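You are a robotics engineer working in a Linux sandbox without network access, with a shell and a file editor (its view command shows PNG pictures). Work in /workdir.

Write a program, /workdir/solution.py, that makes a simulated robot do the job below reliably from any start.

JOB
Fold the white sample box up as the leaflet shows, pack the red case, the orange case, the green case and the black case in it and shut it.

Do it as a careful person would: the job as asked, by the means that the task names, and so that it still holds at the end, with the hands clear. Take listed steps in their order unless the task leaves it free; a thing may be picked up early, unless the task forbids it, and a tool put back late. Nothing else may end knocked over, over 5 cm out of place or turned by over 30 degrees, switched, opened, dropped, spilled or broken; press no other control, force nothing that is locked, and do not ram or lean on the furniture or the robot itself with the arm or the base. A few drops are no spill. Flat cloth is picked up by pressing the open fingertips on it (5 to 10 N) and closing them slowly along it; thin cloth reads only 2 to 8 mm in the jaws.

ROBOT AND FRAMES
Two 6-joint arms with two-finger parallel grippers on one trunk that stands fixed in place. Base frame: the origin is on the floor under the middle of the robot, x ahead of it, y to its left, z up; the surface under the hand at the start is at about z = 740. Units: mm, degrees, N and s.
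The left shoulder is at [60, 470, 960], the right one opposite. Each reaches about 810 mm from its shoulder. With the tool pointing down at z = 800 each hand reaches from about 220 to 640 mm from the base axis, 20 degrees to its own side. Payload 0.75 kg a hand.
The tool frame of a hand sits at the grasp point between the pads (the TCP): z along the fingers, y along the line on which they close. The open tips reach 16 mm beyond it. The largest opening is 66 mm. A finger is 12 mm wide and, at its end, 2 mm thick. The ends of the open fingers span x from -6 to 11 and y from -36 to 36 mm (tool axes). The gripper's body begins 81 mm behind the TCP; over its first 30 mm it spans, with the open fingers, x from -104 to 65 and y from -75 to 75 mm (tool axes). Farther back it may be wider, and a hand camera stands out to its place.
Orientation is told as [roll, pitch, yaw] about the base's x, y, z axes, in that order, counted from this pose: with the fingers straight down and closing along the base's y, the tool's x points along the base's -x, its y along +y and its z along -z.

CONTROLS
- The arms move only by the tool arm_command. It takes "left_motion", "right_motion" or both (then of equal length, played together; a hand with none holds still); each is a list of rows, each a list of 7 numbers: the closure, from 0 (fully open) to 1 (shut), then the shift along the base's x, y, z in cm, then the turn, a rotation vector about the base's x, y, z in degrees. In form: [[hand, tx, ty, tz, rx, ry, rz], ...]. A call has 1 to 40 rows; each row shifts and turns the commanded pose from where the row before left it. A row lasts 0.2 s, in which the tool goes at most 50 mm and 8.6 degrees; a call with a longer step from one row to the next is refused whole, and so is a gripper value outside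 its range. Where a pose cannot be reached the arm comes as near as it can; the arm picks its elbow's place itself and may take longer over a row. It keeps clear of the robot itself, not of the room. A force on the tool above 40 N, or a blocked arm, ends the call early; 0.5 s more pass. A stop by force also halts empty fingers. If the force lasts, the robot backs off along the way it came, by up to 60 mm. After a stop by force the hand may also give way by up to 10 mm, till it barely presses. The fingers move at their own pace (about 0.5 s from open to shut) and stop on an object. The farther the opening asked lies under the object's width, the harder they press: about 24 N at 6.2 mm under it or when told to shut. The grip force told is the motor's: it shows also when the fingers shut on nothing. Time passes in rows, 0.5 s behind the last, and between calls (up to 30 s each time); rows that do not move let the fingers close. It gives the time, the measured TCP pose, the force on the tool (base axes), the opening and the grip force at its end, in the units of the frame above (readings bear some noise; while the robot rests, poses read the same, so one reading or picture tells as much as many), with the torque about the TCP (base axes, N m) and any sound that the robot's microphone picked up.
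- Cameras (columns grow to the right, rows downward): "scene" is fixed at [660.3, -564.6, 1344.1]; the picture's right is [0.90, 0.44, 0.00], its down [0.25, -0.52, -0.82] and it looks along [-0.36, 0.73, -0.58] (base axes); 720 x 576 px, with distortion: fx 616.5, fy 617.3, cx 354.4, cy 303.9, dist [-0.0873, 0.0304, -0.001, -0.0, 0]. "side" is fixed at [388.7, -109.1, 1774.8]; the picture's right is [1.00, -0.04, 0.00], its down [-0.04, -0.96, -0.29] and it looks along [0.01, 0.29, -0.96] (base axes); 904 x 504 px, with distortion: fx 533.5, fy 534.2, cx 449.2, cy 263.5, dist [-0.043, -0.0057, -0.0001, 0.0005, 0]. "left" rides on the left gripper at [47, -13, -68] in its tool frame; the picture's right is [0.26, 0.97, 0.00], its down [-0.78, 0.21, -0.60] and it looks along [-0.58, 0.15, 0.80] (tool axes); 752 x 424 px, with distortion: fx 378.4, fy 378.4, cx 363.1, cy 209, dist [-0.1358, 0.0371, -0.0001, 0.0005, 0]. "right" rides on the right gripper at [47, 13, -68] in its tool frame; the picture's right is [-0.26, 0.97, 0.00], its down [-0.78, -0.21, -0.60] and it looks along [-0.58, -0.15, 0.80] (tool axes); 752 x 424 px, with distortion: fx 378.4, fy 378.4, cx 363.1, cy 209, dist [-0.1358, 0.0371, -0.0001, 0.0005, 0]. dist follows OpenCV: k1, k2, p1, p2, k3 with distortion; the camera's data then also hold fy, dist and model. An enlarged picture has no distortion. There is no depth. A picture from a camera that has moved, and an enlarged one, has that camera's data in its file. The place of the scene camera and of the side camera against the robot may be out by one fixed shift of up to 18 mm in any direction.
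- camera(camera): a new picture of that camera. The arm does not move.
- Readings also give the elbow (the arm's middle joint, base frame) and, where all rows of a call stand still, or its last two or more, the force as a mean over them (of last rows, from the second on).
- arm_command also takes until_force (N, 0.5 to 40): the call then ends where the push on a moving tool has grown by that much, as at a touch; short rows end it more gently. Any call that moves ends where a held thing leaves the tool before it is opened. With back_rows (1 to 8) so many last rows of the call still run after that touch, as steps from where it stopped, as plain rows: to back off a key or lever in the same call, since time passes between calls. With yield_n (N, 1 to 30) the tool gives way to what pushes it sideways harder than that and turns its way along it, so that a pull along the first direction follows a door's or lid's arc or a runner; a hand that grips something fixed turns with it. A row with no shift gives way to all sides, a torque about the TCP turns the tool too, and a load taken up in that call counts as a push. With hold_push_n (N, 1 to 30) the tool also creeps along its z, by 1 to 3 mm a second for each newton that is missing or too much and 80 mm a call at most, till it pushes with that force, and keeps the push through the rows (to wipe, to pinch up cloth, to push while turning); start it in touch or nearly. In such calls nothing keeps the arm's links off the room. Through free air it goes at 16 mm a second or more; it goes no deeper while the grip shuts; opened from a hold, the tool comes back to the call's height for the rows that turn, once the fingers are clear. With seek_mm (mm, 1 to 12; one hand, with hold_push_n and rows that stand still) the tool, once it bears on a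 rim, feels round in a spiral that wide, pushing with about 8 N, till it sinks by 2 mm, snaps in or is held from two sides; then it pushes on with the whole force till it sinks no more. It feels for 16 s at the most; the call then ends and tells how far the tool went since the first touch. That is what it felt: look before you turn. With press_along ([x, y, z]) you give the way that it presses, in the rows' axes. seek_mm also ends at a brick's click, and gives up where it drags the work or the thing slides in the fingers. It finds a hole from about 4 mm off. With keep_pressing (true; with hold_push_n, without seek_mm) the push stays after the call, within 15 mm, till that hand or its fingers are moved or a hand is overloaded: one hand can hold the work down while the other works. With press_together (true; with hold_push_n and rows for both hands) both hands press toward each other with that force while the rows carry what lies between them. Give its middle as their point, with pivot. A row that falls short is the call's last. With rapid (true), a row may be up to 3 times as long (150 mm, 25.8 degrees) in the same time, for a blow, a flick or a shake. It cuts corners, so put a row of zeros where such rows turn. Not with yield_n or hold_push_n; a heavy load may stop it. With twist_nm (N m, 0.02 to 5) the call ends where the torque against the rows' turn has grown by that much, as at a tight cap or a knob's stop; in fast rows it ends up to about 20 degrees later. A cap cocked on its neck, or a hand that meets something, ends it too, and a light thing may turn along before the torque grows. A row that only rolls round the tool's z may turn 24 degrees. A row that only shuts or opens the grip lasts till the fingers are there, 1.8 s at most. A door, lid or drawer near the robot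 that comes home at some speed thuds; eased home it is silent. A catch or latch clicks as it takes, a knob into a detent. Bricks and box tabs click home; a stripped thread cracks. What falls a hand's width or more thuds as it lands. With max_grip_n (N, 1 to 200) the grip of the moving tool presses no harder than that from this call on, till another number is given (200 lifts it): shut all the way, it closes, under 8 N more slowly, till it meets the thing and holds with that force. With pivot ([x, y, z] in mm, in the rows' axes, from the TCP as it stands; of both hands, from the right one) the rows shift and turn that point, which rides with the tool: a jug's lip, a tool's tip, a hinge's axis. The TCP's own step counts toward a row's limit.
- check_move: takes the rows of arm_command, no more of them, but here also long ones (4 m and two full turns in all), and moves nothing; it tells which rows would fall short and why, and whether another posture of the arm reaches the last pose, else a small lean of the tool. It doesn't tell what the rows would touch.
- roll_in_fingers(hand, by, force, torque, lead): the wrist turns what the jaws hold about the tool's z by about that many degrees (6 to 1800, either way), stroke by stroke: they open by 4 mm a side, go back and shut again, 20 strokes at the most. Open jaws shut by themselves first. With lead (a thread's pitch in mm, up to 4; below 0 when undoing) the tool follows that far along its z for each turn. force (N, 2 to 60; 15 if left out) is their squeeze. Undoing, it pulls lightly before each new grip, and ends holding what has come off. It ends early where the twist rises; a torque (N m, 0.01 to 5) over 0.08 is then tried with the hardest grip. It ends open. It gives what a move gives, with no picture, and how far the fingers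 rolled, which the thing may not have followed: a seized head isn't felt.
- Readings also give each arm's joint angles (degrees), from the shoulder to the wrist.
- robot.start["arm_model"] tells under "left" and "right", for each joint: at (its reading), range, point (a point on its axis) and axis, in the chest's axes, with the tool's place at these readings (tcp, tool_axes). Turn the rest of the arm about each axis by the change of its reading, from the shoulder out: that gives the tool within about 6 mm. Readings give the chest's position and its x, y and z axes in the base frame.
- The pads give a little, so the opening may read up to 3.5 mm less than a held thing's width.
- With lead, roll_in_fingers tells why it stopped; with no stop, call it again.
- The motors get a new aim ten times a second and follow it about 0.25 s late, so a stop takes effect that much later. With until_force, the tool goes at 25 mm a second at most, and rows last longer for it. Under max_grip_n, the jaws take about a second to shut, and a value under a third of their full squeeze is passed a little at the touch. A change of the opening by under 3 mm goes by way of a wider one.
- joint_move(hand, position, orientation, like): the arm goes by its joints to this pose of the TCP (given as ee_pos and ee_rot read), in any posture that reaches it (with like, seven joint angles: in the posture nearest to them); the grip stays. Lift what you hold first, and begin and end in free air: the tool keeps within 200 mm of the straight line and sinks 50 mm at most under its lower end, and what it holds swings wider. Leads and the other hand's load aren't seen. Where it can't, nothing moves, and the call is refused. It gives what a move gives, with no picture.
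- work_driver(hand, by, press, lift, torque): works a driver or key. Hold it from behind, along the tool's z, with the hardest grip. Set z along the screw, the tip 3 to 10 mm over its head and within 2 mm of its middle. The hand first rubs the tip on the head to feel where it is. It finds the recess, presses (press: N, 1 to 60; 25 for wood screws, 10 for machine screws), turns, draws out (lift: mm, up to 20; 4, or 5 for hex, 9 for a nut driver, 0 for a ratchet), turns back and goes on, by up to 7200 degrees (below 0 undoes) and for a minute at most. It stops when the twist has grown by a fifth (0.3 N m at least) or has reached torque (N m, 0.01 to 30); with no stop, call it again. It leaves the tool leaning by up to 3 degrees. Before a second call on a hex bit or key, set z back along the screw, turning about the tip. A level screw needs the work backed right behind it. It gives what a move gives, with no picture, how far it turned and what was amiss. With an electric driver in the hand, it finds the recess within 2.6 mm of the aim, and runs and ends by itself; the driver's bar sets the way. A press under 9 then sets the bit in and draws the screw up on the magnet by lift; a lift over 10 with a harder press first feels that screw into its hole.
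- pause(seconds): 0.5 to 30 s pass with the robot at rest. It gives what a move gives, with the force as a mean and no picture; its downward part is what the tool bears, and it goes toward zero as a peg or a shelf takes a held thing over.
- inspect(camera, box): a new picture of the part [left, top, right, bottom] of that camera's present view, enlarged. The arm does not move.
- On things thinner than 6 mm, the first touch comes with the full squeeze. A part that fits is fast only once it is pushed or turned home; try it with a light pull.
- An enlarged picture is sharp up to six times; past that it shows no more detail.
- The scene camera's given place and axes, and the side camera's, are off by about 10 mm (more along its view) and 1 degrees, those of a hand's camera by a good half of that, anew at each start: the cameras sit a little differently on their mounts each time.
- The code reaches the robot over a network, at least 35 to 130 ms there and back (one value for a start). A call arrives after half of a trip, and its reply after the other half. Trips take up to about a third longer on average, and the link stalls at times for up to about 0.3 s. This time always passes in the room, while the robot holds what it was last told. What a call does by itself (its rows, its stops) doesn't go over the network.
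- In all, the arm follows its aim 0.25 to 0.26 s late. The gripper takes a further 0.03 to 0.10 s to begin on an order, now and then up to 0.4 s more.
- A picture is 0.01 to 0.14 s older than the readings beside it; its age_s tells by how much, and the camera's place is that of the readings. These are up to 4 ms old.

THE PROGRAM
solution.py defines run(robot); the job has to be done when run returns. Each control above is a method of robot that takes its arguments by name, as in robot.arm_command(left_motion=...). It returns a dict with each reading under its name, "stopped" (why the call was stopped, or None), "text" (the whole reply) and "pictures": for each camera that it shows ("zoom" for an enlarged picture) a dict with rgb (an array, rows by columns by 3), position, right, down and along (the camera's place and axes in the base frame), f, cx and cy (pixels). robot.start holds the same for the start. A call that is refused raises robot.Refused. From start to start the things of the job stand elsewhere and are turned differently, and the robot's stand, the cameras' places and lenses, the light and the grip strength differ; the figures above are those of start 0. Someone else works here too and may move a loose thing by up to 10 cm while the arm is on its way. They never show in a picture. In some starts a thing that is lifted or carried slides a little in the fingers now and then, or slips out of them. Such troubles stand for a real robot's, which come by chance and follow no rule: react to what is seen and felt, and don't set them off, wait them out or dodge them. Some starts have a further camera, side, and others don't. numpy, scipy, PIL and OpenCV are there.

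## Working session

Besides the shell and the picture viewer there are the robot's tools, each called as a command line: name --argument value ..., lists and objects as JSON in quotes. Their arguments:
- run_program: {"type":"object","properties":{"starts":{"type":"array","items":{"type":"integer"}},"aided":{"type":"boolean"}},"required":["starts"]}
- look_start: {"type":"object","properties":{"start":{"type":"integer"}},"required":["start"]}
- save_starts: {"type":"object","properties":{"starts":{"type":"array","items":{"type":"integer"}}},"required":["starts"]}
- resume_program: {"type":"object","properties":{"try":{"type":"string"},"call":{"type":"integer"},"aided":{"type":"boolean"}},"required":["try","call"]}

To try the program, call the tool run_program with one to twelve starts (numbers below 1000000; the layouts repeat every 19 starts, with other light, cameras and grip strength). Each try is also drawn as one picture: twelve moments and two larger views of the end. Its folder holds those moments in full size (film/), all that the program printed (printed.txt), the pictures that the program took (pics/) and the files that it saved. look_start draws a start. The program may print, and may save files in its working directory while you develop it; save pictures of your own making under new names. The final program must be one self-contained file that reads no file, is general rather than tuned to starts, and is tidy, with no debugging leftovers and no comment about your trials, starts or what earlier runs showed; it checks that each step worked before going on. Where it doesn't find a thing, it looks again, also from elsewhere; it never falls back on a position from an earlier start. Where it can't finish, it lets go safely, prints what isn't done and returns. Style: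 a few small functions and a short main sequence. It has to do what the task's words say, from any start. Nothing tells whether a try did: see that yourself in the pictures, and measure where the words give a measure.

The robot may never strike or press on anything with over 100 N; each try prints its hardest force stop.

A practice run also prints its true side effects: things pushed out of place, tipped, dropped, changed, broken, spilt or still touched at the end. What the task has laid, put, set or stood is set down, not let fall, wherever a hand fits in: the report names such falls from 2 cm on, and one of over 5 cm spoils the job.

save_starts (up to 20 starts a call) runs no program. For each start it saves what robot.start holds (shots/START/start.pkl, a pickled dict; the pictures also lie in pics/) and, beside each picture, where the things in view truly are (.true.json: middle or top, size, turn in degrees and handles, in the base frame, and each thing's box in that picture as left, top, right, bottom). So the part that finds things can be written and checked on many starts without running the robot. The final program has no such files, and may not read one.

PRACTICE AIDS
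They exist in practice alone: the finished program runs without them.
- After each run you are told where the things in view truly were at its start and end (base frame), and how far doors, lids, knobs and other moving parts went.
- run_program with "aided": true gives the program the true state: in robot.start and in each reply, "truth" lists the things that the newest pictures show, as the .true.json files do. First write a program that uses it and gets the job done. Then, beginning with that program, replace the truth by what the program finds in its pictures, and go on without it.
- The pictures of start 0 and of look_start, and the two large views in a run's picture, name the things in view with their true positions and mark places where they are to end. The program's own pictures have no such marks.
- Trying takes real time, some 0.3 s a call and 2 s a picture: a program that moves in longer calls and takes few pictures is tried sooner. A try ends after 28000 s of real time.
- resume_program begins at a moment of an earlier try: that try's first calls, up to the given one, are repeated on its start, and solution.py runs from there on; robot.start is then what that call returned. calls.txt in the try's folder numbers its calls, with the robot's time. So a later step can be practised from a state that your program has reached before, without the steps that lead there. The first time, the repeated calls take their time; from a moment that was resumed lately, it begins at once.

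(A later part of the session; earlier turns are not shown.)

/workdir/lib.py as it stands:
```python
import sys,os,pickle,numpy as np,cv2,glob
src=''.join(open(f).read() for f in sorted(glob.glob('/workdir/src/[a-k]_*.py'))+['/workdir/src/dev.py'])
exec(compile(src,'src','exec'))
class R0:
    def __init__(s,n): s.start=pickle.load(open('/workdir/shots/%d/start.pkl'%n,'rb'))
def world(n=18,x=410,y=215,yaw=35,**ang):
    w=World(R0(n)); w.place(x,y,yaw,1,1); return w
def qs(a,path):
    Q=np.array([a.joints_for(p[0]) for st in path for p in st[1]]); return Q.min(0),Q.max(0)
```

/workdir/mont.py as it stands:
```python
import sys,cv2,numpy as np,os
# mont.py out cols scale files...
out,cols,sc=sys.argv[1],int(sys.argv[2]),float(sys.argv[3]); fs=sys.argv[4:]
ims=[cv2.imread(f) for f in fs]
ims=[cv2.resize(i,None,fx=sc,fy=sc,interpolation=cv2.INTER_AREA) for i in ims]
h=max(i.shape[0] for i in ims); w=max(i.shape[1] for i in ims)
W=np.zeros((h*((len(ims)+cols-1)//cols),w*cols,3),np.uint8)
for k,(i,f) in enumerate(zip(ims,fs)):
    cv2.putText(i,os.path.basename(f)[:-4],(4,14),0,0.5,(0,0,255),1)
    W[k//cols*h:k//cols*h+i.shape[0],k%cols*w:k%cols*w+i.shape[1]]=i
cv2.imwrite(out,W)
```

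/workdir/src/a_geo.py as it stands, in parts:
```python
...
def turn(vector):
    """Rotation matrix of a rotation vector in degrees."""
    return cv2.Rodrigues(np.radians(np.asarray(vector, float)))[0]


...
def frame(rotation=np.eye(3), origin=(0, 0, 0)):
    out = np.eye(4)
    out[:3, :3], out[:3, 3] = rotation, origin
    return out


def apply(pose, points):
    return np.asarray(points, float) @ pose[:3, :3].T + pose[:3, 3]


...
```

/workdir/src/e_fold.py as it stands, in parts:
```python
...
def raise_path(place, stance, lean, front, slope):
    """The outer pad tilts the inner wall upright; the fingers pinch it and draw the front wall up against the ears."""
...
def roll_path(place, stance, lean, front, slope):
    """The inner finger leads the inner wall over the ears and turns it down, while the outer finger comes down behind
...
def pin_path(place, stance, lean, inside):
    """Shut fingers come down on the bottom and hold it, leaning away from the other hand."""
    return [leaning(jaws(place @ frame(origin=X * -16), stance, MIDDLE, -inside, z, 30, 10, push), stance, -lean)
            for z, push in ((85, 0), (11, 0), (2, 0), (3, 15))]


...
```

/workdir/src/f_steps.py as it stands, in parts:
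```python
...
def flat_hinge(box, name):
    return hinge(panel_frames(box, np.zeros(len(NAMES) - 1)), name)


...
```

View /workdir/v/m.png

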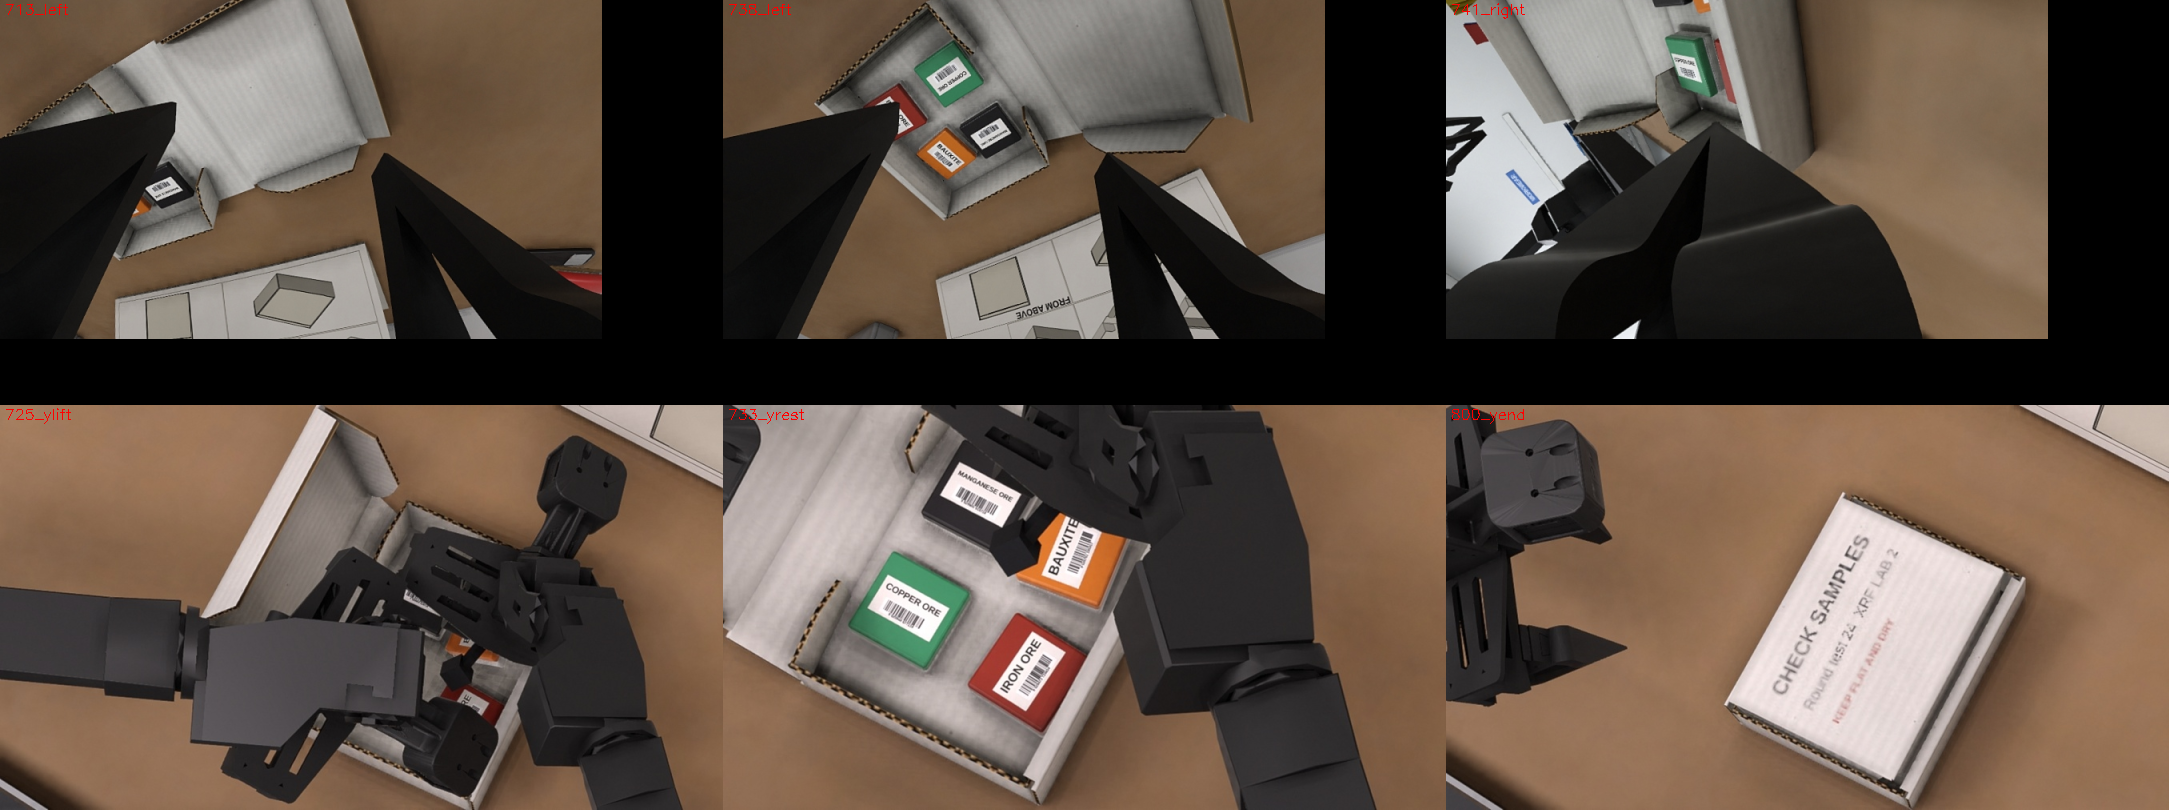

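```bash
cd /workdir && for d in runs/075_*; do echo == $d; grep -B2 -E 'CHEAT' $d/log.txt | grep -E 'look|CHEAT' | sed 's/| T.*//' | cut -c1-170; done | head -90
```

```text
== runs/075_start101
[132 306s] look left 0.22 E(391 221 y8) be-~34 s-~89 
[134 311s] look left 0.51 E(390 221 y8) be-~1 s-~89 
[135 311s] CHEAT  ['back ear-', 'side-'] T(380 218 741 y7 t0) s+=75 s-=76 fe-=-11 be+=87 be-=60
[345 663s] look left 0.47 E(380 162 y24) rim~76 in~94 
[347 665s] look left 0.57 E(380 162 y24) rim~76 in~94 
[348 665s] CHEAT  ['rim'] T(372 162 741 y24 t0) s+=90 s-=90 fe+=90 fe-=90 be+=85 be-=75 F=89 rim=95 in=84
== runs/075_start110
[339 697s] look right 0.86 E(364 45 y45) rim~34 in~61 
[340 697s] CHEAT ['rim'] T(351 43 741 y44 t0) s+=84 s-=82 fe+=83 fe-=84 be+=77 be-=86 F=51 rim=21 in=71
== runs/075_start76
== runs/075_start77
[168 346s] look side 0.69 E(355 179 y-34) be-~-45 
[169 346s] look left 0.73 E(355 179 y-34) be-~-45 
[170 346s] CHEAT  ['back ear-'] T(349 173 741 y-34 t0) s+=81 s-=84 fe+=83 fe-=-13 be+=87 be-=60 F=1
[260 523s] look right 0.83 E(372 153 y21) be-~100 
[261 523s] CHEAT ['back ear-'] T(374 155 741 y21 t0) s+=81 s-=88 fe+=83 fe-=85 be+=87 be-=86 rim=14 in=-1
[303 601s] look right 0.97 E(377 164 y20) fe+~97 rim~46 in~54 
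[304 601s] CHEAT ['front ear+'] T(377 163 741 y20 t0) s+=81 s-=88 fe+=84 fe-=86 be+=83 be-=86 F=52 rim=55 in=46
[635 1142s] look right 0.50 E(433 61 y6) rim~80 in~98 be+~73 
[636 1142s] CHEAT ['back ear+'] T(431 55 741 y6 t0) s+=89 s-=90 fe+=90 fe-=90 be+=87 be-=86 F=89 rim=86 in=93 flap=49
== runs/075_start92
[268 551s] look right 0.45 E(378 188 y46) F~26 in~-1 rim~13 
[269 551s] CHEAT ['rim'] T(380 186 741 y45 t0) s+=85 s-=87 fe+=84 fe-=84 be+=87 be-=87 F=31 rim=29 in=6
[299 603s] look scene 0.58 E(369 194 y43) F~42 rim~64 
[300 603s] look left 0.56 E(369 194 y43) F~41 rim~64 
[301 603s] CHEAT  ['rim'] T(371 194 741 y44 t0) s+=84 s-=85 fe+=84 fe-=84 be+=87 be-=87 F=33 rim=29 in=6
[608 1083s] look scene 0.80 E(430 64 y5) rim~77 
[609 1083s] look left 0.55 E(430 64 y5) rim~76 
[610 1083s] CHEAT  ['rim'] T(432 64 741 y6 t0) s-=90 fe-=90 be+=88 be-=88 rim=93 bk=35 w+=92 w-=91 flap=55
[615 1095s] look right 0.28 E(430 65 y6) in~102 
[616 1095s] CHEAT ['inner'] T(432 64 741 y6 t0) s+=90 s-=90 fe+=90 fe-=90 be+=88 be-=88 F=89 rim=93 in=86 flap=55
== runs/075_start94
[152 354s] look scene 0.68 E(384 210 y20) fe-~-1 s-~76 
[153 354s] look left 0.67 E(384 210 y20) fe-~-1 s-~76 
[154 354s] CHEAT  ['front ear-'] T(385 210 742 y20 t0) s+=73 s-=84 fe+=82 fe-=65 be+=87 be-=87
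[576 1040s] look left 0.28 E(438 51 y4) lid~35 bk~72 flap~56 be+~83 rim~82 
[578 1044s] look left 0.38 E(438 51 y4) lid~53 be+~83 flap~56 rim~82 
[579 1044s] CHEAT  ['lid', 'flap'] T(440 50 741 y4 t0) s+=89 s-=89 be+=89 be-=89 rim=89 bk=85 lid=79 w+=92 w-=88 flap=87
== runs/075_start97
[110 224s] look side 0.59 E(370 211 y58) fe+~92 s+~90 
[111 224s] look left 0.81 E(370 211 y58) fe+~91 s+~90 
[112 224s] CHEAT  ['side+'] T(370 215 741 y58 t0) s+=76 s-=81 fe+=83 be+=-1 in=1
== runs/075_start98
[404 725s] look side 0.81 E(370 193 y44) rim~81 in~100 
[405 725s] look left 0.55 E(370 193 y44) rim~79 in~97 
[406 725s] CHEAT  ['rim'] T(368 193 741 y44 t0) s+=90 s-=90 fe+=90 fe-=90 be+=81 be-=86 F=89 rim=95 in=84
```

```bash
cd /workdir && awk -F'[][ ]' '$2>=228 && $2<=352' runs/075_start92/log.txt | cut -c1-190 | grep -v -E 'reset|adrift' | head -70
```

```text
[231 489s] look right 0.78 E(380 190 y46)  | T(384 183 742 y46 t0) s-=90 fe+=82 fe-=84 be+=87 be-=87 rim=16 in=-1
[233 491s] look right 0.65 E(378 189 y46)  | T(384 183 742 y46 t0) s+=88 s-=90 fe+=82 fe-=84 be+=87 be-=87 rim=16 in=-1
[235 494s] look right 0.72 E(379 189 y46)  | T(384 183 742 y46 t0) s+=88 s-=90 fe+=82 fe-=84 be+=87 be-=87
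[237 496s] look right 0.77 E(379 189 y46)  | T(384 183 742 y46 t0) s+=88 s-=90 fe+=82 fe-=84 be+=87 be-=87 rim=16 in=-1
[239 500s] look right 0.56 E(379 189 y46)  | T(384 183 742 y46 t0) s+=88 s-=90 fe+=82 fe-=84 be+=87 be-=87 rim=16 in=-1
[239 500s] calibrated 5 [-0.1  0.3 -0.1  2.2 -1.   0.9 -0.   0.   0.3 -0.3  0.3  1.6  4.8 -7.1 -0.4 -0.1 -0.2]
[240 505s] pin 4.0 -1 15 [-0.  15.2]
[243 510s] pin tip [ 15.3 -19.    4.2] err [-0.7  1.4  0. ] f [ 4. -5. 13.] w 8.5 0.0
[243 510s] raise 1.579034228583248 -1 35 [-0.  15.2]
[246 514s] look right 0.87 E(380 185 y47)  | T(385 183 741 y46 t0) s+=88 s-=90 fe+=82 fe-=84 be+=87 be-=87 rim=16 in=-1
[250 526s]    !! stopped in row 38 (right hand): the force on the tool passed its limit at 40 N (the readings are from after the stop); the commanded pose is now the measured one
[250 526s] FAIL the right arm was stopped in row 38 (right hand): the force on the tool passed its limit at 40 N (the readings are from after the stop); the commanded pose is now the measure
[257 535s] look scene 0.60 E(377 185 y45) F~38 rim~19 | T(379 187 742 y45 t0) s+=85 s-=87 fe+=84 fe-=84 be+=87 be-=87 F=31 rim=29 in=6
[258 535s] look left 0.49 E(377 185 y45) F~37 rim~19 | T(379 187 742 y45 t0) s+=85 s-=87 fe+=84 fe-=84 be+=87 be-=87 F=31 rim=29 in=6
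[258 535s] look left 0.61 E(377 185 y45) in~0 F~24 rim~15 | T(379 187 742 y45 t0) s+=85 s-=87 fe+=84 fe-=84 be+=87 be-=87 F=31 rim=29 in=6
[261 542s] strip [-1.6 -1.6 -1.1 -0.6 -0.5] table 18 25 T(379 187 742 y45 t0) s+=85 s-=87 fe+=84 fe-=84 be+=87 be-=87 F=31 rim=29 in=6
[261 542s] pz tip [-16.7 -33.1 176.7] err [-3.   0.3 -0.9] f [-14.  12.  -3.] w 65.5 0.0
[263 542s] snap pz T(379 187 742 y45 t0) s+=85 s-=87 fe+=84 fe-=84 be+=87 be-=87 F=31 rim=29 in=6
[263 542s] pin 4.0 -1 15 [24.1 40. ]
[266 548s] pin tip [ 18.7 -19.3   4.2] err [2.7 1.  0.1] f [ 4. -3. 14.] w 8.1 0.1
[266 548s] raise 2.4 -1 35 [24.1 40. ]
[268 551s] look right 0.45 E(378 188 y46) F~26 in~-1 rim~13 | T(380 186 741 y45 t0) s+=85 s-=87 fe+=84 fe-=84 be+=87 be-=87 F=31 rim=29 in=6
[269 551s] CHEAT ['rim'] T(380 186 741 y45 t0) s+=85 s-=87 fe+=84 fe-=84 be+=87 be-=87 F=31 rim=29 in=6
[271 560s]    !! stopped in row 26 (right hand): the force on the tool passed its limit at 40 N (the readings are from after the stop); the commanded pose is now the measured one
[271 560s] FAIL the right arm was stopped in row 26 (right hand): the force on the tool passed its limit at 40 N (the readings are from after the stop); the commanded pose is now the measure
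[278 569s] look scene 0.66 E(373 189 y44) F~38 rim~20 | T(375 191 741 y44 t0) s+=84 s-=86 fe+=84 fe-=84 be+=87 be-=87 F=32 rim=29 in=6
[279 569s] look left 0.54 E(372 189 y44) rim~23 | T(375 191 741 y44 t0) s+=84 s-=86 fe+=84 fe-=84 be+=87 be-=87 F=32 rim=29 in=6
[279 569s] look left 0.59 E(372 189 y44) in~-0 rim~38 | T(375 191 741 y44 t0) s+=84 s-=86 fe+=84 fe-=84 be+=87 be-=87 F=32 rim=29 in=6
[282 575s] strip [-1.6 -1.5 -1.2 -0.7 -0.7] table 18 25 T(375 191 741 y44 t0) s+=84 s-=86 fe+=84 fe-=84 be+=87 be-=87 F=32 rim=29 in=6
[282 575s] pz tip [-16.3 -33.2 177.1] err [-1.9  0.4 -0.5] f [-14.  13.  -3.] w 65.9 0.1
[284 575s] snap pz T(375 191 741 y44 t0) s+=84 s-=86 fe+=84 fe-=84 be+=87 be-=87 F=32 rim=29 in=6
[284 575s] pin 4.0 -1 15 [27.9 65.3]
[287 582s] pin tip [ 18.8 -21.3   3.8] err [ 2.8 -0.9 -0.4] f [ 6. -2. 14.] w 8.8 0.1
[287 582s] raise 2.4 -1 35 [27.9 65.3]
[289 585s] look right 0.94 E(374 192 y45) in~-1 rim~37 | T(376 190 741 y44 t0) s+=84 s-=86 fe+=84 fe-=84 be+=87 be-=87 F=32 rim=29 in=6
[292 593s]    !! stopped in row 27 (right hand): the force on the tool passed its limit at 40 N (the readings are from after the stop); the commanded pose is now the measured one
[292 593s] FAIL the right arm was stopped in row 27 (right hand): the force on the tool passed its limit at 40 N (the readings are from after the stop); the commanded pose is now the measure
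[299 603s] look scene 0.58 E(369 194 y43) F~42 rim~64 | T(371 194 741 y44 t0) s+=84 s-=85 fe+=84 fe-=84 be+=87 be-=87 F=33 rim=29 in=6
[300 603s] look left 0.56 E(369 194 y43) F~41 rim~64 | T(371 194 741 y44 t0) s+=84 s-=85 fe+=84 fe-=84 be+=87 be-=87 F=33 rim=29 in=6
[301 603s] CHEAT  ['rim'] T(371 194 741 y44 t0) s+=84 s-=85 fe+=84 fe-=84 be+=87 be-=87 F=33 rim=29 in=6
[304 608s] look left 0.76 E(371 193 y43) F~40 | T(371 194 741 y44 t0) s+=84 s-=85 fe+=84 fe-=84 be+=87 be-=87 F=33 rim=29 in=6
[306 609s] strip [-1.6 -1.5 -1.1 -0.8 -0.5] table 18 25 T(371 194 741 y44 t0) s+=84 s-=85 fe+=84 fe-=84 be+=87 be-=87 F=33 rim=29 in=6
[306 609s] pz tip [-17.7 -34.7 176.9] err [-2.8 -1.  -0.7] f [-11.  13.  -4.] w 65.9 0.1
[308 609s] snap pz T(371 194 741 y44 t0) s+=84 s-=85 fe+=84 fe-=84 be+=87 be-=87 F=33 rim=29 in=6
[308 609s] bring [  9.4 -12.9   0.    0.    0.    1.8]
[316 618s] look scene 0.62 E(378 179 y45) F~40 | T(379 179 742 y45 t0) s+=88 s-=85 fe+=84 fe-=84 be+=87 be-=87 F=33 rim=29 in=6
[317 618s] look left 0.68 E(378 179 y45) F~40 | T(379 179 742 y45 t0) s+=88 s-=85 fe+=84 fe-=84 be+=87 be-=87 F=33 rim=29 in=6
[317 618s] pin 4.0 -1 15 [40.2 74.2]
[320 624s] pin tip [17.7  7.4  4.5] err [ 1.7 -0.3  0.4] f [ 3. -1. 16.] w 8.3 0.0
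[320 624s] roll 2.5 -1 30 [40.2 74.2]
[322 628s] look right 0.55 E(377 179 y46) F~41 | T(379 179 741 y45 t0) s+=88 s-=85 fe+=84 fe-=84 be+=87 be-=87 F=33 rim=29 in=6
[326 640s] pr tip [-41.8 -62.6   6. ] err [-3.8  3.4 -3.5] f [-1.  2. 12.] w 8.2 31.2
[328 640s] snap pr T(380 181 741 y46 t0) s+=90 s-=90 fe+=90 fe-=90 be+=87 be-=87 F=90 rim=73 in=107
[329 642s] ps tip [-40.6 -63.4   3.8] err [-2.6  1.1 -5.7] f [-1. -3.  4.] w 13.0 0.1
[331 642s] snap ps T(380 181 741 y46 t0) s+=90 s-=90 fe+=90 fe-=90 be+=87 be-=87 F=90 rim=79 in=100
[333 645s]   middle -4.6
[333 645s] press 4.0 1 8 [40.2 74.2]
[334 648s]    !! heard: click, click
[338 653s] pp tip [ 58.8 -63.3  43.7] err [-1.2 -0.9  1.7] f [ 6. -4. 22.] w 0.0 26.0
[340 653s] snap pp T(379 181 741 y46 t0) s+=90 s-=90 fe+=90 fe-=90 be+=85 be-=87 F=91 rim=94 in=86
[348 664s] look scene 0.88 E(374 187 y45) rim~80 in~99 | T(375 187 742 y45 t0) s+=90 s-=90 fe+=90 fe-=90 be+=85 be-=87 F=89 rim=93 in=86
[349 664s] look left 0.66 E(373 187 y45) rim~80 in~99 | T(375 187 742 y45 t0) s+=90 s-=90 fe+=90 fe-=90 be+=85 be-=87 F=89 rim=93 in=86
[349 664s] pz tip [ 60.  -70.  112.2] err [-0.1 -0.1  1. ] f [-1.  0. -9.] w 16.0 0.0
[351 664s] snap pz T(375 187 742 y45 t0) s+=90 s-=90 fe+=90 fe-=90 be+=85 be-=87 F=89 rim=93 in=86
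[351 664s] LOCKED 0 True
[351 664s] carry red left [606.2  82.3] tilt 30 [510. 140.]
```

```bash
cd /workdir && grep -hE '\] (raise|roll|tuck|station) ' runs/075_*/log.txt | cut -c1-70 | paste - - - - | cut -c1-250; awk -F'[][ ]' '$2>=505' runs/075_start94/log.txt | cut -c1-170 | grep -v -E 'reset|adrift' | sed 's/s+=.. //; s/s-=.. //; s/[fb]e[+-]=.. //g' | head -75
```

```text
[16 26s] station [390. 220.] {'red': array([ 438.1, -219.7]), 'orange'	[197 439s] station [380. 160.] 25.000000000000004	[222 480s] raise 2.5 -1 30 [ 0.  12.9]	[241 522s] roll 2.5 -1 30 [44.7 75.5]
[266 563s] roll 2.5 -1 30 [ 49.3 143. ]	[583 1063s] tuck 3.9 1 50 [ 91.5 269.7]	[16 25s] station [380. 210.] {'black': array([ 795.1, -479.2]), 'red':	[210 483s] station [360.  40.] 45.0
[235 528s] raise 2.5 -1 30 [ 0.  14.3]	[254 570s] roll 2.5 -1 30 [45.1 76.5]	[302 643s] roll 2.5 -1 30 [ 51.1 157.9]	[337 694s] roll 2.5 -1 30 [ 49.4 144.3]
[391 772s] roll 2.5 -1 30 [ 51.3 156.2]	[739 1359s] tuck 3.9 1 50 [ 91.5 270. ]	[18 42s] station [380. 260.] {'red': array([434.7, -57.3]), 'orange': 	[183 431s] station [400. 180.] 35.0
[207 470s] raise 1.8077612360111401 -1 35 [ 0.  16.5]	[227 513s] roll 2.5 -1 30 [45.3 75.6]	[487 955s] tuck 2.5 -1 45 [ 91.8 268.2]	[16 26s] station [380. 210.] {'black': array([ 301.3, -379.5]), 'red':
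[232 478s] station [380. 160.] 25.000000000000004	[257 519s] raise -0.4570751429312825 -1 30 [ 0.  13.7]	[277 560s] roll -0.42272144471174755 -1 30 [49.1 78.3]	[301 598s] roll -0.5638641622844851 -1 30 [ 52.8 155.2]
[633 1136s] tuck 3.9 1 50 [ 92.3 270.7]	[18 42s] station [400. 240.] {'red': array([606.2,  82.3]), 'orange': 	[216 470s] station [380. 180.] 45.0	[243 510s] raise 1.579034228583248 -1 35 [-0.  15.2]
[266 548s] raise 2.4 -1 35 [24.1 40. ]	[287 582s] raise 2.4 -1 35 [27.9 65.3]	[320 624s] roll 2.5 -1 30 [40.2 74.2]	[613 1089s] tuck 3.9 1 50 [ 89.3 283.7]
[18 41s] station [390. 220.] {'red': array([611.3,  89.6]), 'orange': 	[200 453s] station [380. 160.] 25.000000000000004	[225 492s] raise 0.7426181473062794 -1 30 [-0.  26.3]	[244 532s] roll -0.49149952753079873 -1 30 [46.7 79.6]
[524 974s] tuck 3.9 1 50 [ 91.  273.7]	[582 1049s] tuck 3.9 1 50 [ 88.8 271.7]	[16 27s] station [380. 210.] {'red': array([616.3,  99.9]), 'orange': 	[206 428s] station [360. 180.] 45.0
[231 468s] raise 2.5 -1 30 [ 0.  15.9]	[251 512s] roll 2.5 -1 30 [44.1 77.1]	[524 974s] tuck 3.4358159060636466 1 50 [ 91.5 260.2]	[18 42s] station [380. 200.] {'red': array([502.6, -57.5]), 'orange': 
[238 503s] station [380. 180.] 45.0	[263 541s] raise 2.4 -1 35 [-0.  13.4]	[284 584s] roll 2.5 -1 30 [43.1 75.6]	[601 1064s] tuck 3.9 1 50 [ 89.3 278.9]
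[507 945s] lift tip [-83.7  80.9 112.6] err [-1.2  2.8 -3.1] f [-13.  19.  -4.] w 1.6 32.8
[509 945s] snap lift T(438 57 741 y4 t0) F=89 rim=89 in=90 bk=72 lid=9 w-=90 flap=54
[515 963s] rest tip [-81.7 147.4 169.1] err [ 0.8  1.6 -0.8] f [-2. -0. -8.] w 35.9 0.1
[517 963s] snap rest T(438 57 741 y4 t0) F=89 rim=89 in=90 w-=88 flap=54
[522 970s] look scene 0.72 E(436 57 y4) be+~82 rim~82 | T(438 57 741 y4 t0) rim=89 bk=35 w+=92 w-=88 flap=54
[523 970s] look left 0.62 E(435 57 y4) rim~82 | T(438 57 741 y4 t0) rim=89 bk=35 w+=92 w-=88 flap=54
[524 974s] tuck 3.9 1 50 [ 91.  273.7]
[526 981s] look right 0.42 E(433 57 y3) rim~82 in~101 | T(438 57 741 y4 t0) F=89 rim=89 in=90 flap=54
[533 992s] o5 tip [-12.8  99.   63.3] err [-0.8 -0.1  1.8] f [-10.   8.   6.] w 66.0 0.1
[535 992s] snap o5 T(438 56 741 y4 t0) F=89 rim=89 in=90 bk=84 lid=6 w-=88
[536 994s] over tip [-11.4  46.3  49.8] err [0.6 0.2 0.9] f [-5.  5.  5.] w 60.3 0.2
[538 994s] snap over T(439 55 741 y4 t0) F=89 rim=89 in=90 bk=91 lid=64 flap=53
[539 997s] t5 tip [-10.9 -80.1  92.3] err [ 1.1 -0.1  0.3] f [-12.  -8.   4.] w 0.0 23.7
[541 997s] snap t5 T(439 55 741 y4 t0) F=89 rim=89 in=90 bk=91 lid=64 w-=88 flap=53
[546 1002s] t tip [-13.8 -54.   65.3] err [0. 0. 0.] f [6. 0. 2.] w 0.0 23.8
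[548 1002s] snap t T(438 55 741 y3 t0) F=89 rim=89 in=90 bk=87 lid=69 w-=88 flap=107
[551 1004s] t tip [-13.  -53.2  60.1] err [-1.  -0.7  0.1] f [-11. -13.   7.] w 0.0 23.4
[553 1004s] snap t T(440 54 741 y4 t0) F=89 rim=89 in=90 bk=88 lid=71 flap=112
[556 1008s] t tip [-11.2 -54.   51.6] err [ 0.8 -0.5  0.6] f [-10. -10.   7.] w 0.0 23.3
[558 1008s] snap t T(440 54 741 y4 t0) F=89 rim=89 in=90 bk=87 lid=76 flap=112
[559 1010s] tucked tip [-10.5  44.3  44.3] err [1.5 0.2 2.3] f [-9. 11.  8.] w 60.3 0.2
[561 1010s] snap tucked T(439 54 741 y4 t0) rim=89 bk=88 lid=77 w+=92 w-=88 flap=90
[562 1012s] home tip [-10.4  40.8  44.4] err [ 1.6 -3.  13.2] f [-5.  7. 24.] w 61.1 3.1
[564 1012s] snap home T(440 52 741 y4 t0) rim=89 bk=90 lid=74 w+=92 w-=88 flap=94
[567 1029s] up tip [-12.3 103.3 173.3] err [-0.3  0.8  1.9] f [-0. -2. -7.] w 65.8 0.0
[569 1029s] snap up T(440 50 741 y4 t0) F=89 rim=89 in=90 bk=85 lid=79 w-=88 flap=87
[574 1040s] strip [ 3.   3.1  3.3 22.8 23.6] table 23 80 T(440 50 741 y4 t0) rim=89 bk=85 lid=79 w+=92 w-=88 flap=87
[575 1040s] look scene 0.59 E(438 51 y4) lid~59 flap~56 be+~83 rim~82 | T(440 50 741 y4 t0) rim=89 bk=85 lid=79 w+=92 w-=88 flap=87
[576 1040s] look left 0.25 E(438 51 y4) lid~59 flap~56 be+~83 rim~82 | T(440 50 741 y4 t0) rim=89 bk=85 lid=79 w+=92 w-=88 flap=87
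[576 1040s] look left 0.28 E(438 51 y4) lid~35 bk~72 flap~56 be+~83 rim~82 | T(440 50 741 y4 t0) rim=89 bk=85 lid=79 w+=92 w-=88 flap=87
[578 1044s] look left 0.38 E(438 51 y4) lid~53 be+~83 flap~56 rim~82 | T(440 50 741 y4 t0) rim=89 bk=85 lid=79 w+=92 w-=88 flap=87
[579 1044s] CHEAT  ['lid', 'flap'] T(440 50 741 y4 t0) rim=89 bk=85 lid=79 w+=92 w-=88 flap=87
[581 1046s] look left 0.81 E(437 51 y4) rim~82 be+~83 in~101 | T(440 50 741 y4 t0) rim=89 in=90 bk=85 lid=79 w+=92 w-=88 flap=87
[582 1049s] tuck 3.9 1 50 [ 88.8 271.7]
[584 1056s] look right 0.98 E(435 51 y3) rim~82 in~101 | T(440 50 741 y4 t0) F=89 rim=89 in=90 lid=79 w+=92 w-=88 flap=87
[589 1063s] o5 tip [-11.8  97.6  62. ] err [ 0.2 -1.5  0.5] f [-10.   5.   5.] w 66.1 0.0
[591 1063s] snap o5 T(440 50 741 y4 t0) F=89 rim=89 in=90 bk=58 lid=54 w-=88
[594 1068s] over tip [-12.8  45.4  49. ] err [-0.8 -0.6  0.1] f [-5.  3. -6.] w 59.9 0.3
[596 1068s] snap over T(440 50 741 y4 t0) F=89 rim=89 in=90 bk=90 lid=67 flap=64
[597 1070s] t5 tip [-12.7 -78.2  91.6] err [-0.7  1.8 -0.4] f [-12.  -9.   4.] w 0.1 25.7
[599 1070s] snap t5 T(440 50 741 y4 t0) F=89 rim=89 in=90 bk=90 lid=66 w-=88 flap=64
[605 1076s] t tip [-13.2 -52.3  67.9] err [-1.2 -0.8 -2.1] f [ 5. -1.  4.] w 0.1 26.1
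[607 1076s] snap t T(439 48 741 y1 t0) F=89 rim=89 in=90 bk=84 lid=73 w-=88 flap=106
[610 1078s] t tip [-12.8 -53.   58.3] err [0. 0. 0.] f [ 2. -1.  6.] w 0.1 26.2
[612 1078s] snap t T(440 49 741 y2 t0) F=89 rim=89 in=90 bk=86 lid=77 flap=106
[617 1083s] t tip [-10.7 -54.1  51.7] err [ 1.3 -0.6  0.7] f [ 6.  1. -8.] w 0.1 25.5
[619 1083s] snap t T(441 48 741 y3 t0) F=89 rim=89 in=90 bk=86 lid=80 flap=113
[620 1086s] tucked tip [-11.   44.6  42.4] err [1.  0.5 0.4] f [-14.  14.   9.] w 59.9 0.1
[622 1086s] snap tucked T(441 47 741 y3 t0) rim=89 bk=87 lid=80 w+=92 w-=88 flap=92
[623 1088s] home tip [-12.7  44.9  28.8] err [-0.7  1.  -2.5] f [ 2. -1. 12.] w 60.5 3.2
[625 1088s] snap home T(441 48 741 y3 t0) rim=89 bk=87 lid=96 w+=92 w-=88 flap=84
[628 1104s] up tip [-11.9 101.9 170.5] err [ 0.1 -0.5 -0.9] f [-1.  0. -7.] w 64.4 0.1
[630 1104s] snap up T(440 49 741 y3 t0) F=89 rim=89 in=90 bk=87 lid=96 flap=84
[635 1115s] strip [20.8 21.2 21.8 22.7 23.4] table 23 80 T(440 49 741 y3 t0) rim=89 in=90 bk=87 lid=96 w-=88 flap=84
[638 1115s] end tip [-79.7 107.6 208.5] err [ 0.6 -0.1 -1.4] f [  9. -10.   1.] w 64.4 0.2
[640 1115s] snap end T(440 49 741 y3 t0) F=89 rim=89 in=90 bk=87 lid=96 w+=92 w-=88 flap=84
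[645 1121s] END
```

```bash
cd /workdir && python3 mont.py v/m.png 3 .85 runs/075_start101/dbg/{132,134}_left.jpg runs/075_start77/dbg/{168_side,169_left}.jpg runs/075_start94/dbg/{152_scene,153_left}.jpg
```

```text
(no output)
```

View /workdir/v/m.png

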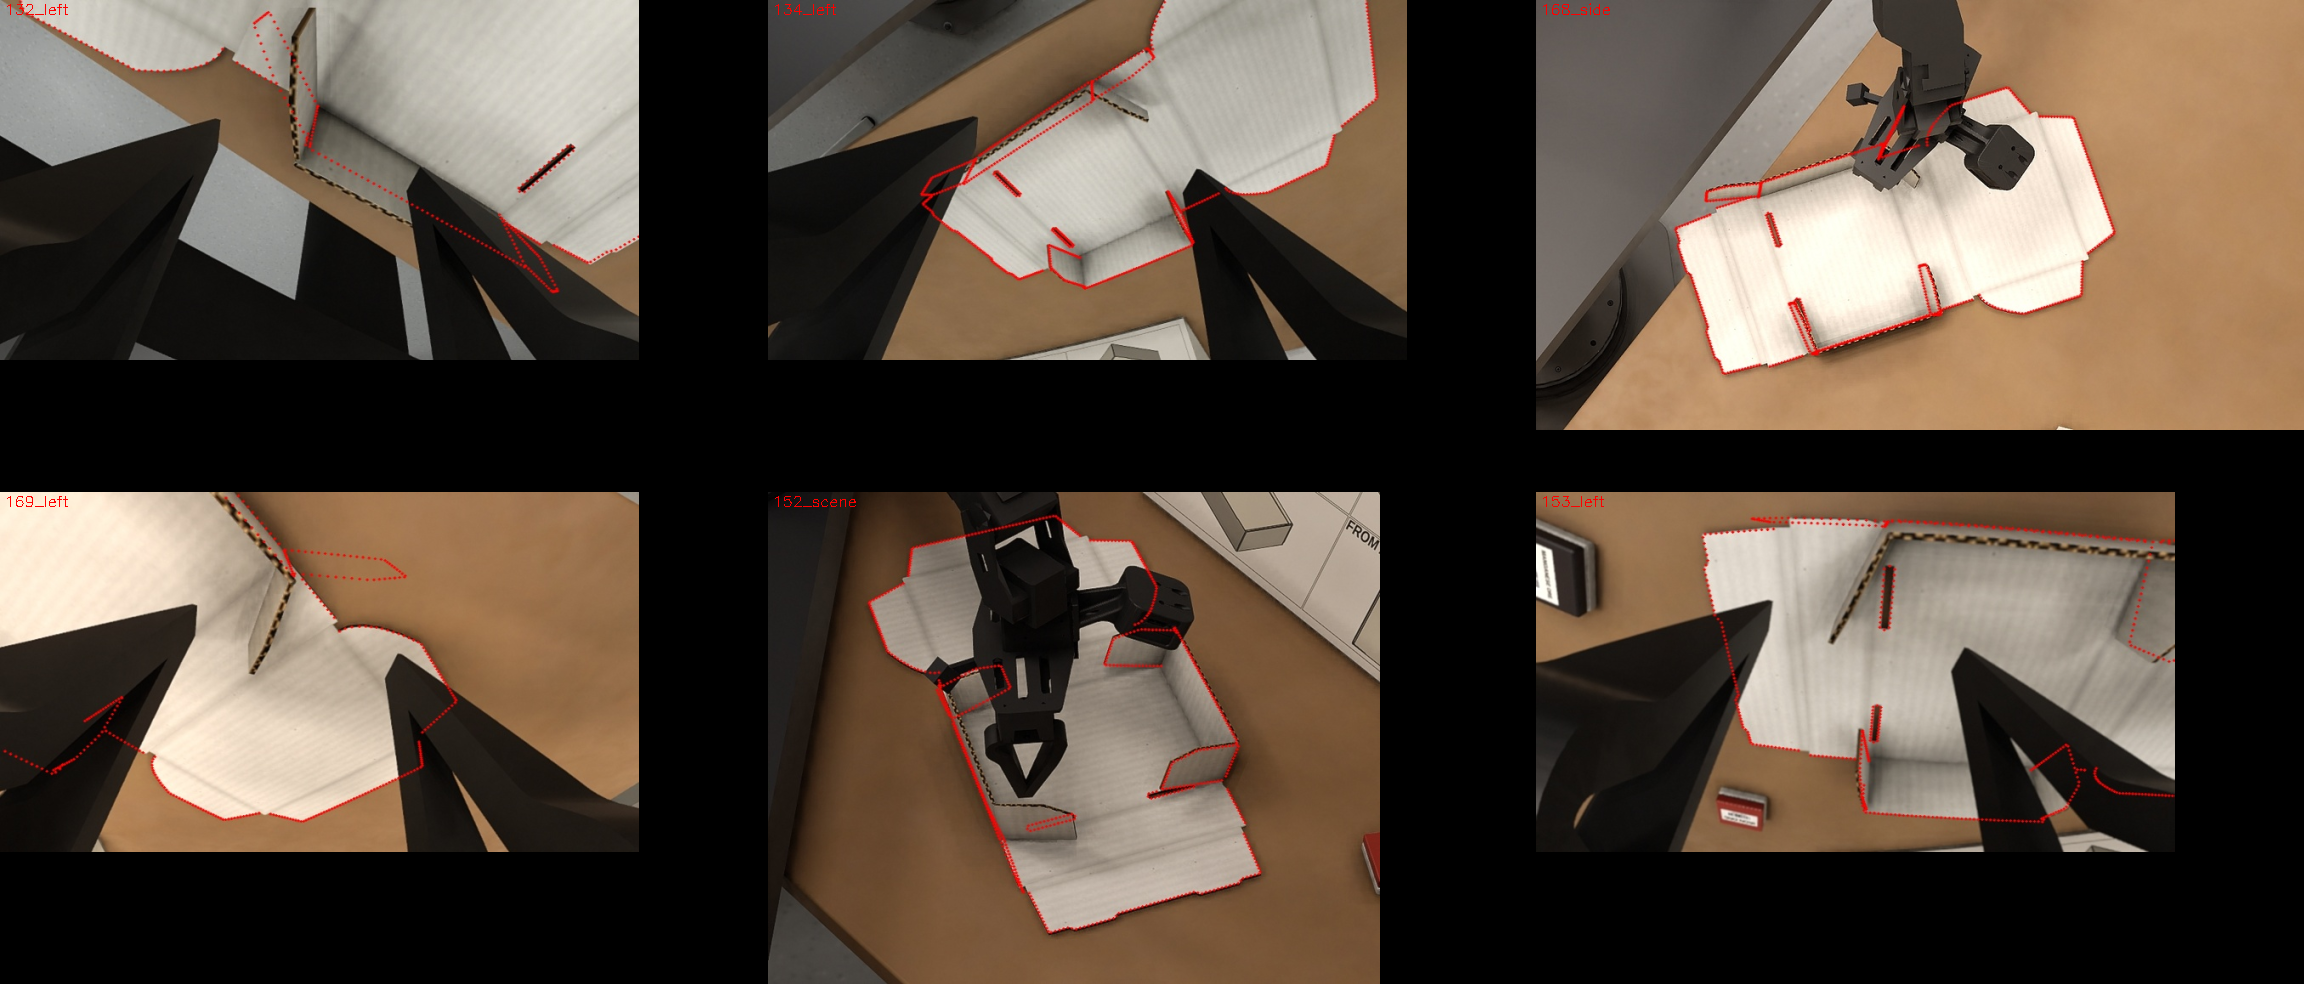

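```bash
cd /workdir && export OMP_NUM_THREADS=1 OPENBLAS_NUM_THREADS=1; cat t28.py; cat > t36.py <<'E'
from lib import *
BL=np.array([[(-14, 12), (-25, 25), (-60, -40)], [(-25, 20), (-75, 75), (-127, -85)], [(-107, -25), (-32, 32), (-160, -97)],[(25, 68), (-35, 35), (-115, -72)], [(-35, 35), (-35, 35), (-240, -127)]])
def dist(a,b):
    best=[]
    for j,bl in enumerate(BL):
        P=apply(np.linalg.inv(a)@b,np.array(list(itertools.product(*(np.linspace(*s,8) for s in bl)))))
        for i,al in enumerate(BL): best.append((round(np.linalg.norm(P-np.clip(P,al[:,0],al[:,1]),axis=1).min()),'frmcw'[i]+'frmcw'[j]))
    return min(best)
if __name__=='__main__':
    B=frame(turn(Z*45),(380,186,741.5)); H=flat_hinge(B,'front')
    for inside in(48,60):
      for lean in(30,35):
        L=pin_path(H,-1,15,inside)[-1][0]
        print(inside,lean,[dist(L,p[0]) for p in raise_path(H,-1,lean,0,15)][9:])
    L=pin_path(H,-1,15,76)[-1][0]; print([dist(L,p[0]) for p in roll_path(H,-1,30,45,75)])
E
python3 t36.py; ls runs/075_start92/film; sed -n '250p;271p;292p' runs/075_start92/calls.txt | cut -c1-300
```

```text
# replay of recorded looks: python3 t28.py srcdir tag runs...
import sys,os,pickle,glob,json,numpy as np,cv2
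SRC=os.environ.get('SRC','src')
exec(compile(''.join(open(f).read() for f in sorted(glob.glob('/workdir/%s/[a-k]_*.py'%SRC))+['/workdir/src/dev.py']),'src','exec'))
cv2.setNumThreads(1)
class R0:
    def __init__(s,n): s.start=pickle.load(open('/workdir/shots/%d/start.pkl'%n,'rb'))
def recs(d):
    f=open(d+'/looks.pkl','rb'); out=[]
    while 1:
        try: out.append(pickle.load(f))
        except EOFError: break
    for r in out:
        r['file']=next((f for f in (d+'/dbg/%03d_%s.png'%(r['n'],r['name']),d+'/raw/%03d_%s.jpg'%(r['n'],r['name']),d+'/dbg/%03d_%s.jpg'%(r['n'],r['name'])) if os.path.exists(f)),None)
    return out
def setup(d):
    w=World(R0(0))
    for side,arm in w.arms.items(): pass
    return w
def viewof(r):
    im=cv2.imread(r['file'])
    if '/dbg/' in r['file']:
        f=im.astype('f4'); red=f[...,2]-f[...,1]; red=red-cv2.morphologyEx(red,cv2.MORPH_OPEN,disc(9))
        im=cv2.inpaint(im,cv2.dilate((red>70).astype('u1'),disc(3)),2,cv2.INPAINT_NS)
    return View(r['name'],dict(r['pic'],rgb=im[...,::-1].copy()))
def stage(r):
    t=r['truth']; s=r['state']
    if s[slot('back')]>15 or t.get('back',0)>15 or t.get('lid',0)>15 or 'back' in r['guesses'][0]: return 'lid'
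    if s[slot('front')]>80: return 'flap' if 'flap' in r['guesses'][0] or s[slot('flap')]>10 else 'wing' if s[slot('wing+')]>10 or 'wing+' in r['guesses'][0] else 'locked'
    if 'front' in r['guesses'][0] or s[slot('front')]>20: return 'front'
    return 'ear' if any('ear' in k and 'side+' not in r['guesses'][0] and 'side-' not in r['guesses'][0] for k in r['guesses'][0]) else 'early'
def replay(w,r,view=None,guesses=None):
    w.state[:]=r['state']; w.cov=r['cov'].astype(float)
    ok=w.look(view or viewof(r),guesses or r['guesses'],r['shift'],r['spin'],r['widest']); return ok,LASTLOOK[1],LASTLOOK[2]
def job(d):
    R=recs(d); w=setup(d); out=[]
    off=np.median([r['out'][:2]-r['box']['centre'][:2] for r in R if r['box'] and r['share']>.7][10:],0)
    for k,r in enumerate(R):
        st=stage(r)
        if st not in STAGES or not r['file'] or not r['box'] or (k%STAGES[st]): continue
        ok,s,sh=replay(w,r)
        e=np.linalg.norm(s[:2]-off-r['box']['centre'][:2]); ae={k:s[slot(k)]-v for k,v in r['truth'].items() if k in r['guesses'][0] and k not in('rim','inner')}
        out.append(dict(d=d[5:],n=r['n'],name=r['name'],stage=st,ok=ok,share=sh,e=e,ae=max(map(abs,ae.values()),default=0),yaw=abs(wrap(s[5]-r['box']['yaw'])),shift=r['shift'],k=k))
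    return out
if __name__=='__main__':
    from multiprocessing import Pool
    STAGES=eval(os.environ.get('ST',"dict(lid=1,flap=1,wing=1,locked=1)"))
    D=sorted(sum((glob.glob('runs/%s*'%a) for a in sys.argv[2:]),[])); D=[d for d in D if os.path.exists(d+'/looks.pkl')]
    O=sum(Pool(2).map(job,D,1),[]); pickle.dump(O,open('v/r_%s.pkl'%sys.argv[1],'wb'))
    for st in STAGES:
        for nm in('scene','side','left','right'):
            o=[x for x in O if x['stage']==st and x['name']==nm]
            if o: g=[x for x in o if x['ok']]; print('%-7s%-6s n=%3d ok=%3d badpos=%2d badang=%2d e50=%.1f share=%.2f'%(st,nm,len(o),len(g),sum(x['e']>6 for x in g),sum(x['ae']>9 for x in g),np.median([x['e'] for x in g] or [0]),np.median([x['share'] for x in o])))
48 30 [(24, 'cr'), (32, 'cr'), (32, 'cr'), (35, 'cr'), (37, 'cr'), (37, 'cr'), (35, 'cr'), (30, 'cr'), (25, 'cr'), (22, 'cr'), (28, 'cr'), (48, 'rf'), (66, 'rf')]
48 35 [(25, 'cr'), (33, 'cr'), (33, 'cr'), (36, 'cr'), (38, 'cr'), (39, 'cr'), (36, 'cr'), (32, 'cr'), (27, 'cr'), (24, 'cr'), (30, 'cr'), (50, 'rf'), (68, 'rf')]
60 30 [(35, 'cr'), (44, 'cr'), (44, 'cr'), (46, 'cr'), (47, 'cr'), (47, 'cr'), (44, 'cr'), (39, 'cr'), (32, 'cr'), (25, 'cr'), (36, 'cr'), (57, 'rf'), (74, 'rf')]
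60 35 [(36, 'cr'), (45, 'cr'), (45, 'cr'), (46, 'cr'), (47, 'cr'), (47, 'cr'), (45, 'cr'), (40, 'cr'), (34, 'cr'), (27, 'cr'), (37, 'cr'), (59, 'rf'), (76, 'rf')]
[(162, 'rf'), (151, 'rf'), (102, 'rf'), (86, 'rf'), (80, 'cf'), (75, 'cf'), (62, 'cr'), (42, 'cr'), (28, 'cr'), (30, 'cr'), (30, 'cr'), (30, 'cr')]
00_0s.png
01_43s.png
02_96s.png
03_154s.png
04_231s.png
05_385s.png
06_515s.png
07_700s.png
08_820s.png
09_962s.png
10_1095s.png
11_1163s.png
250 525.5 s arm_command
271 559.7 s arm_command
292 593.3 s arm_command
```

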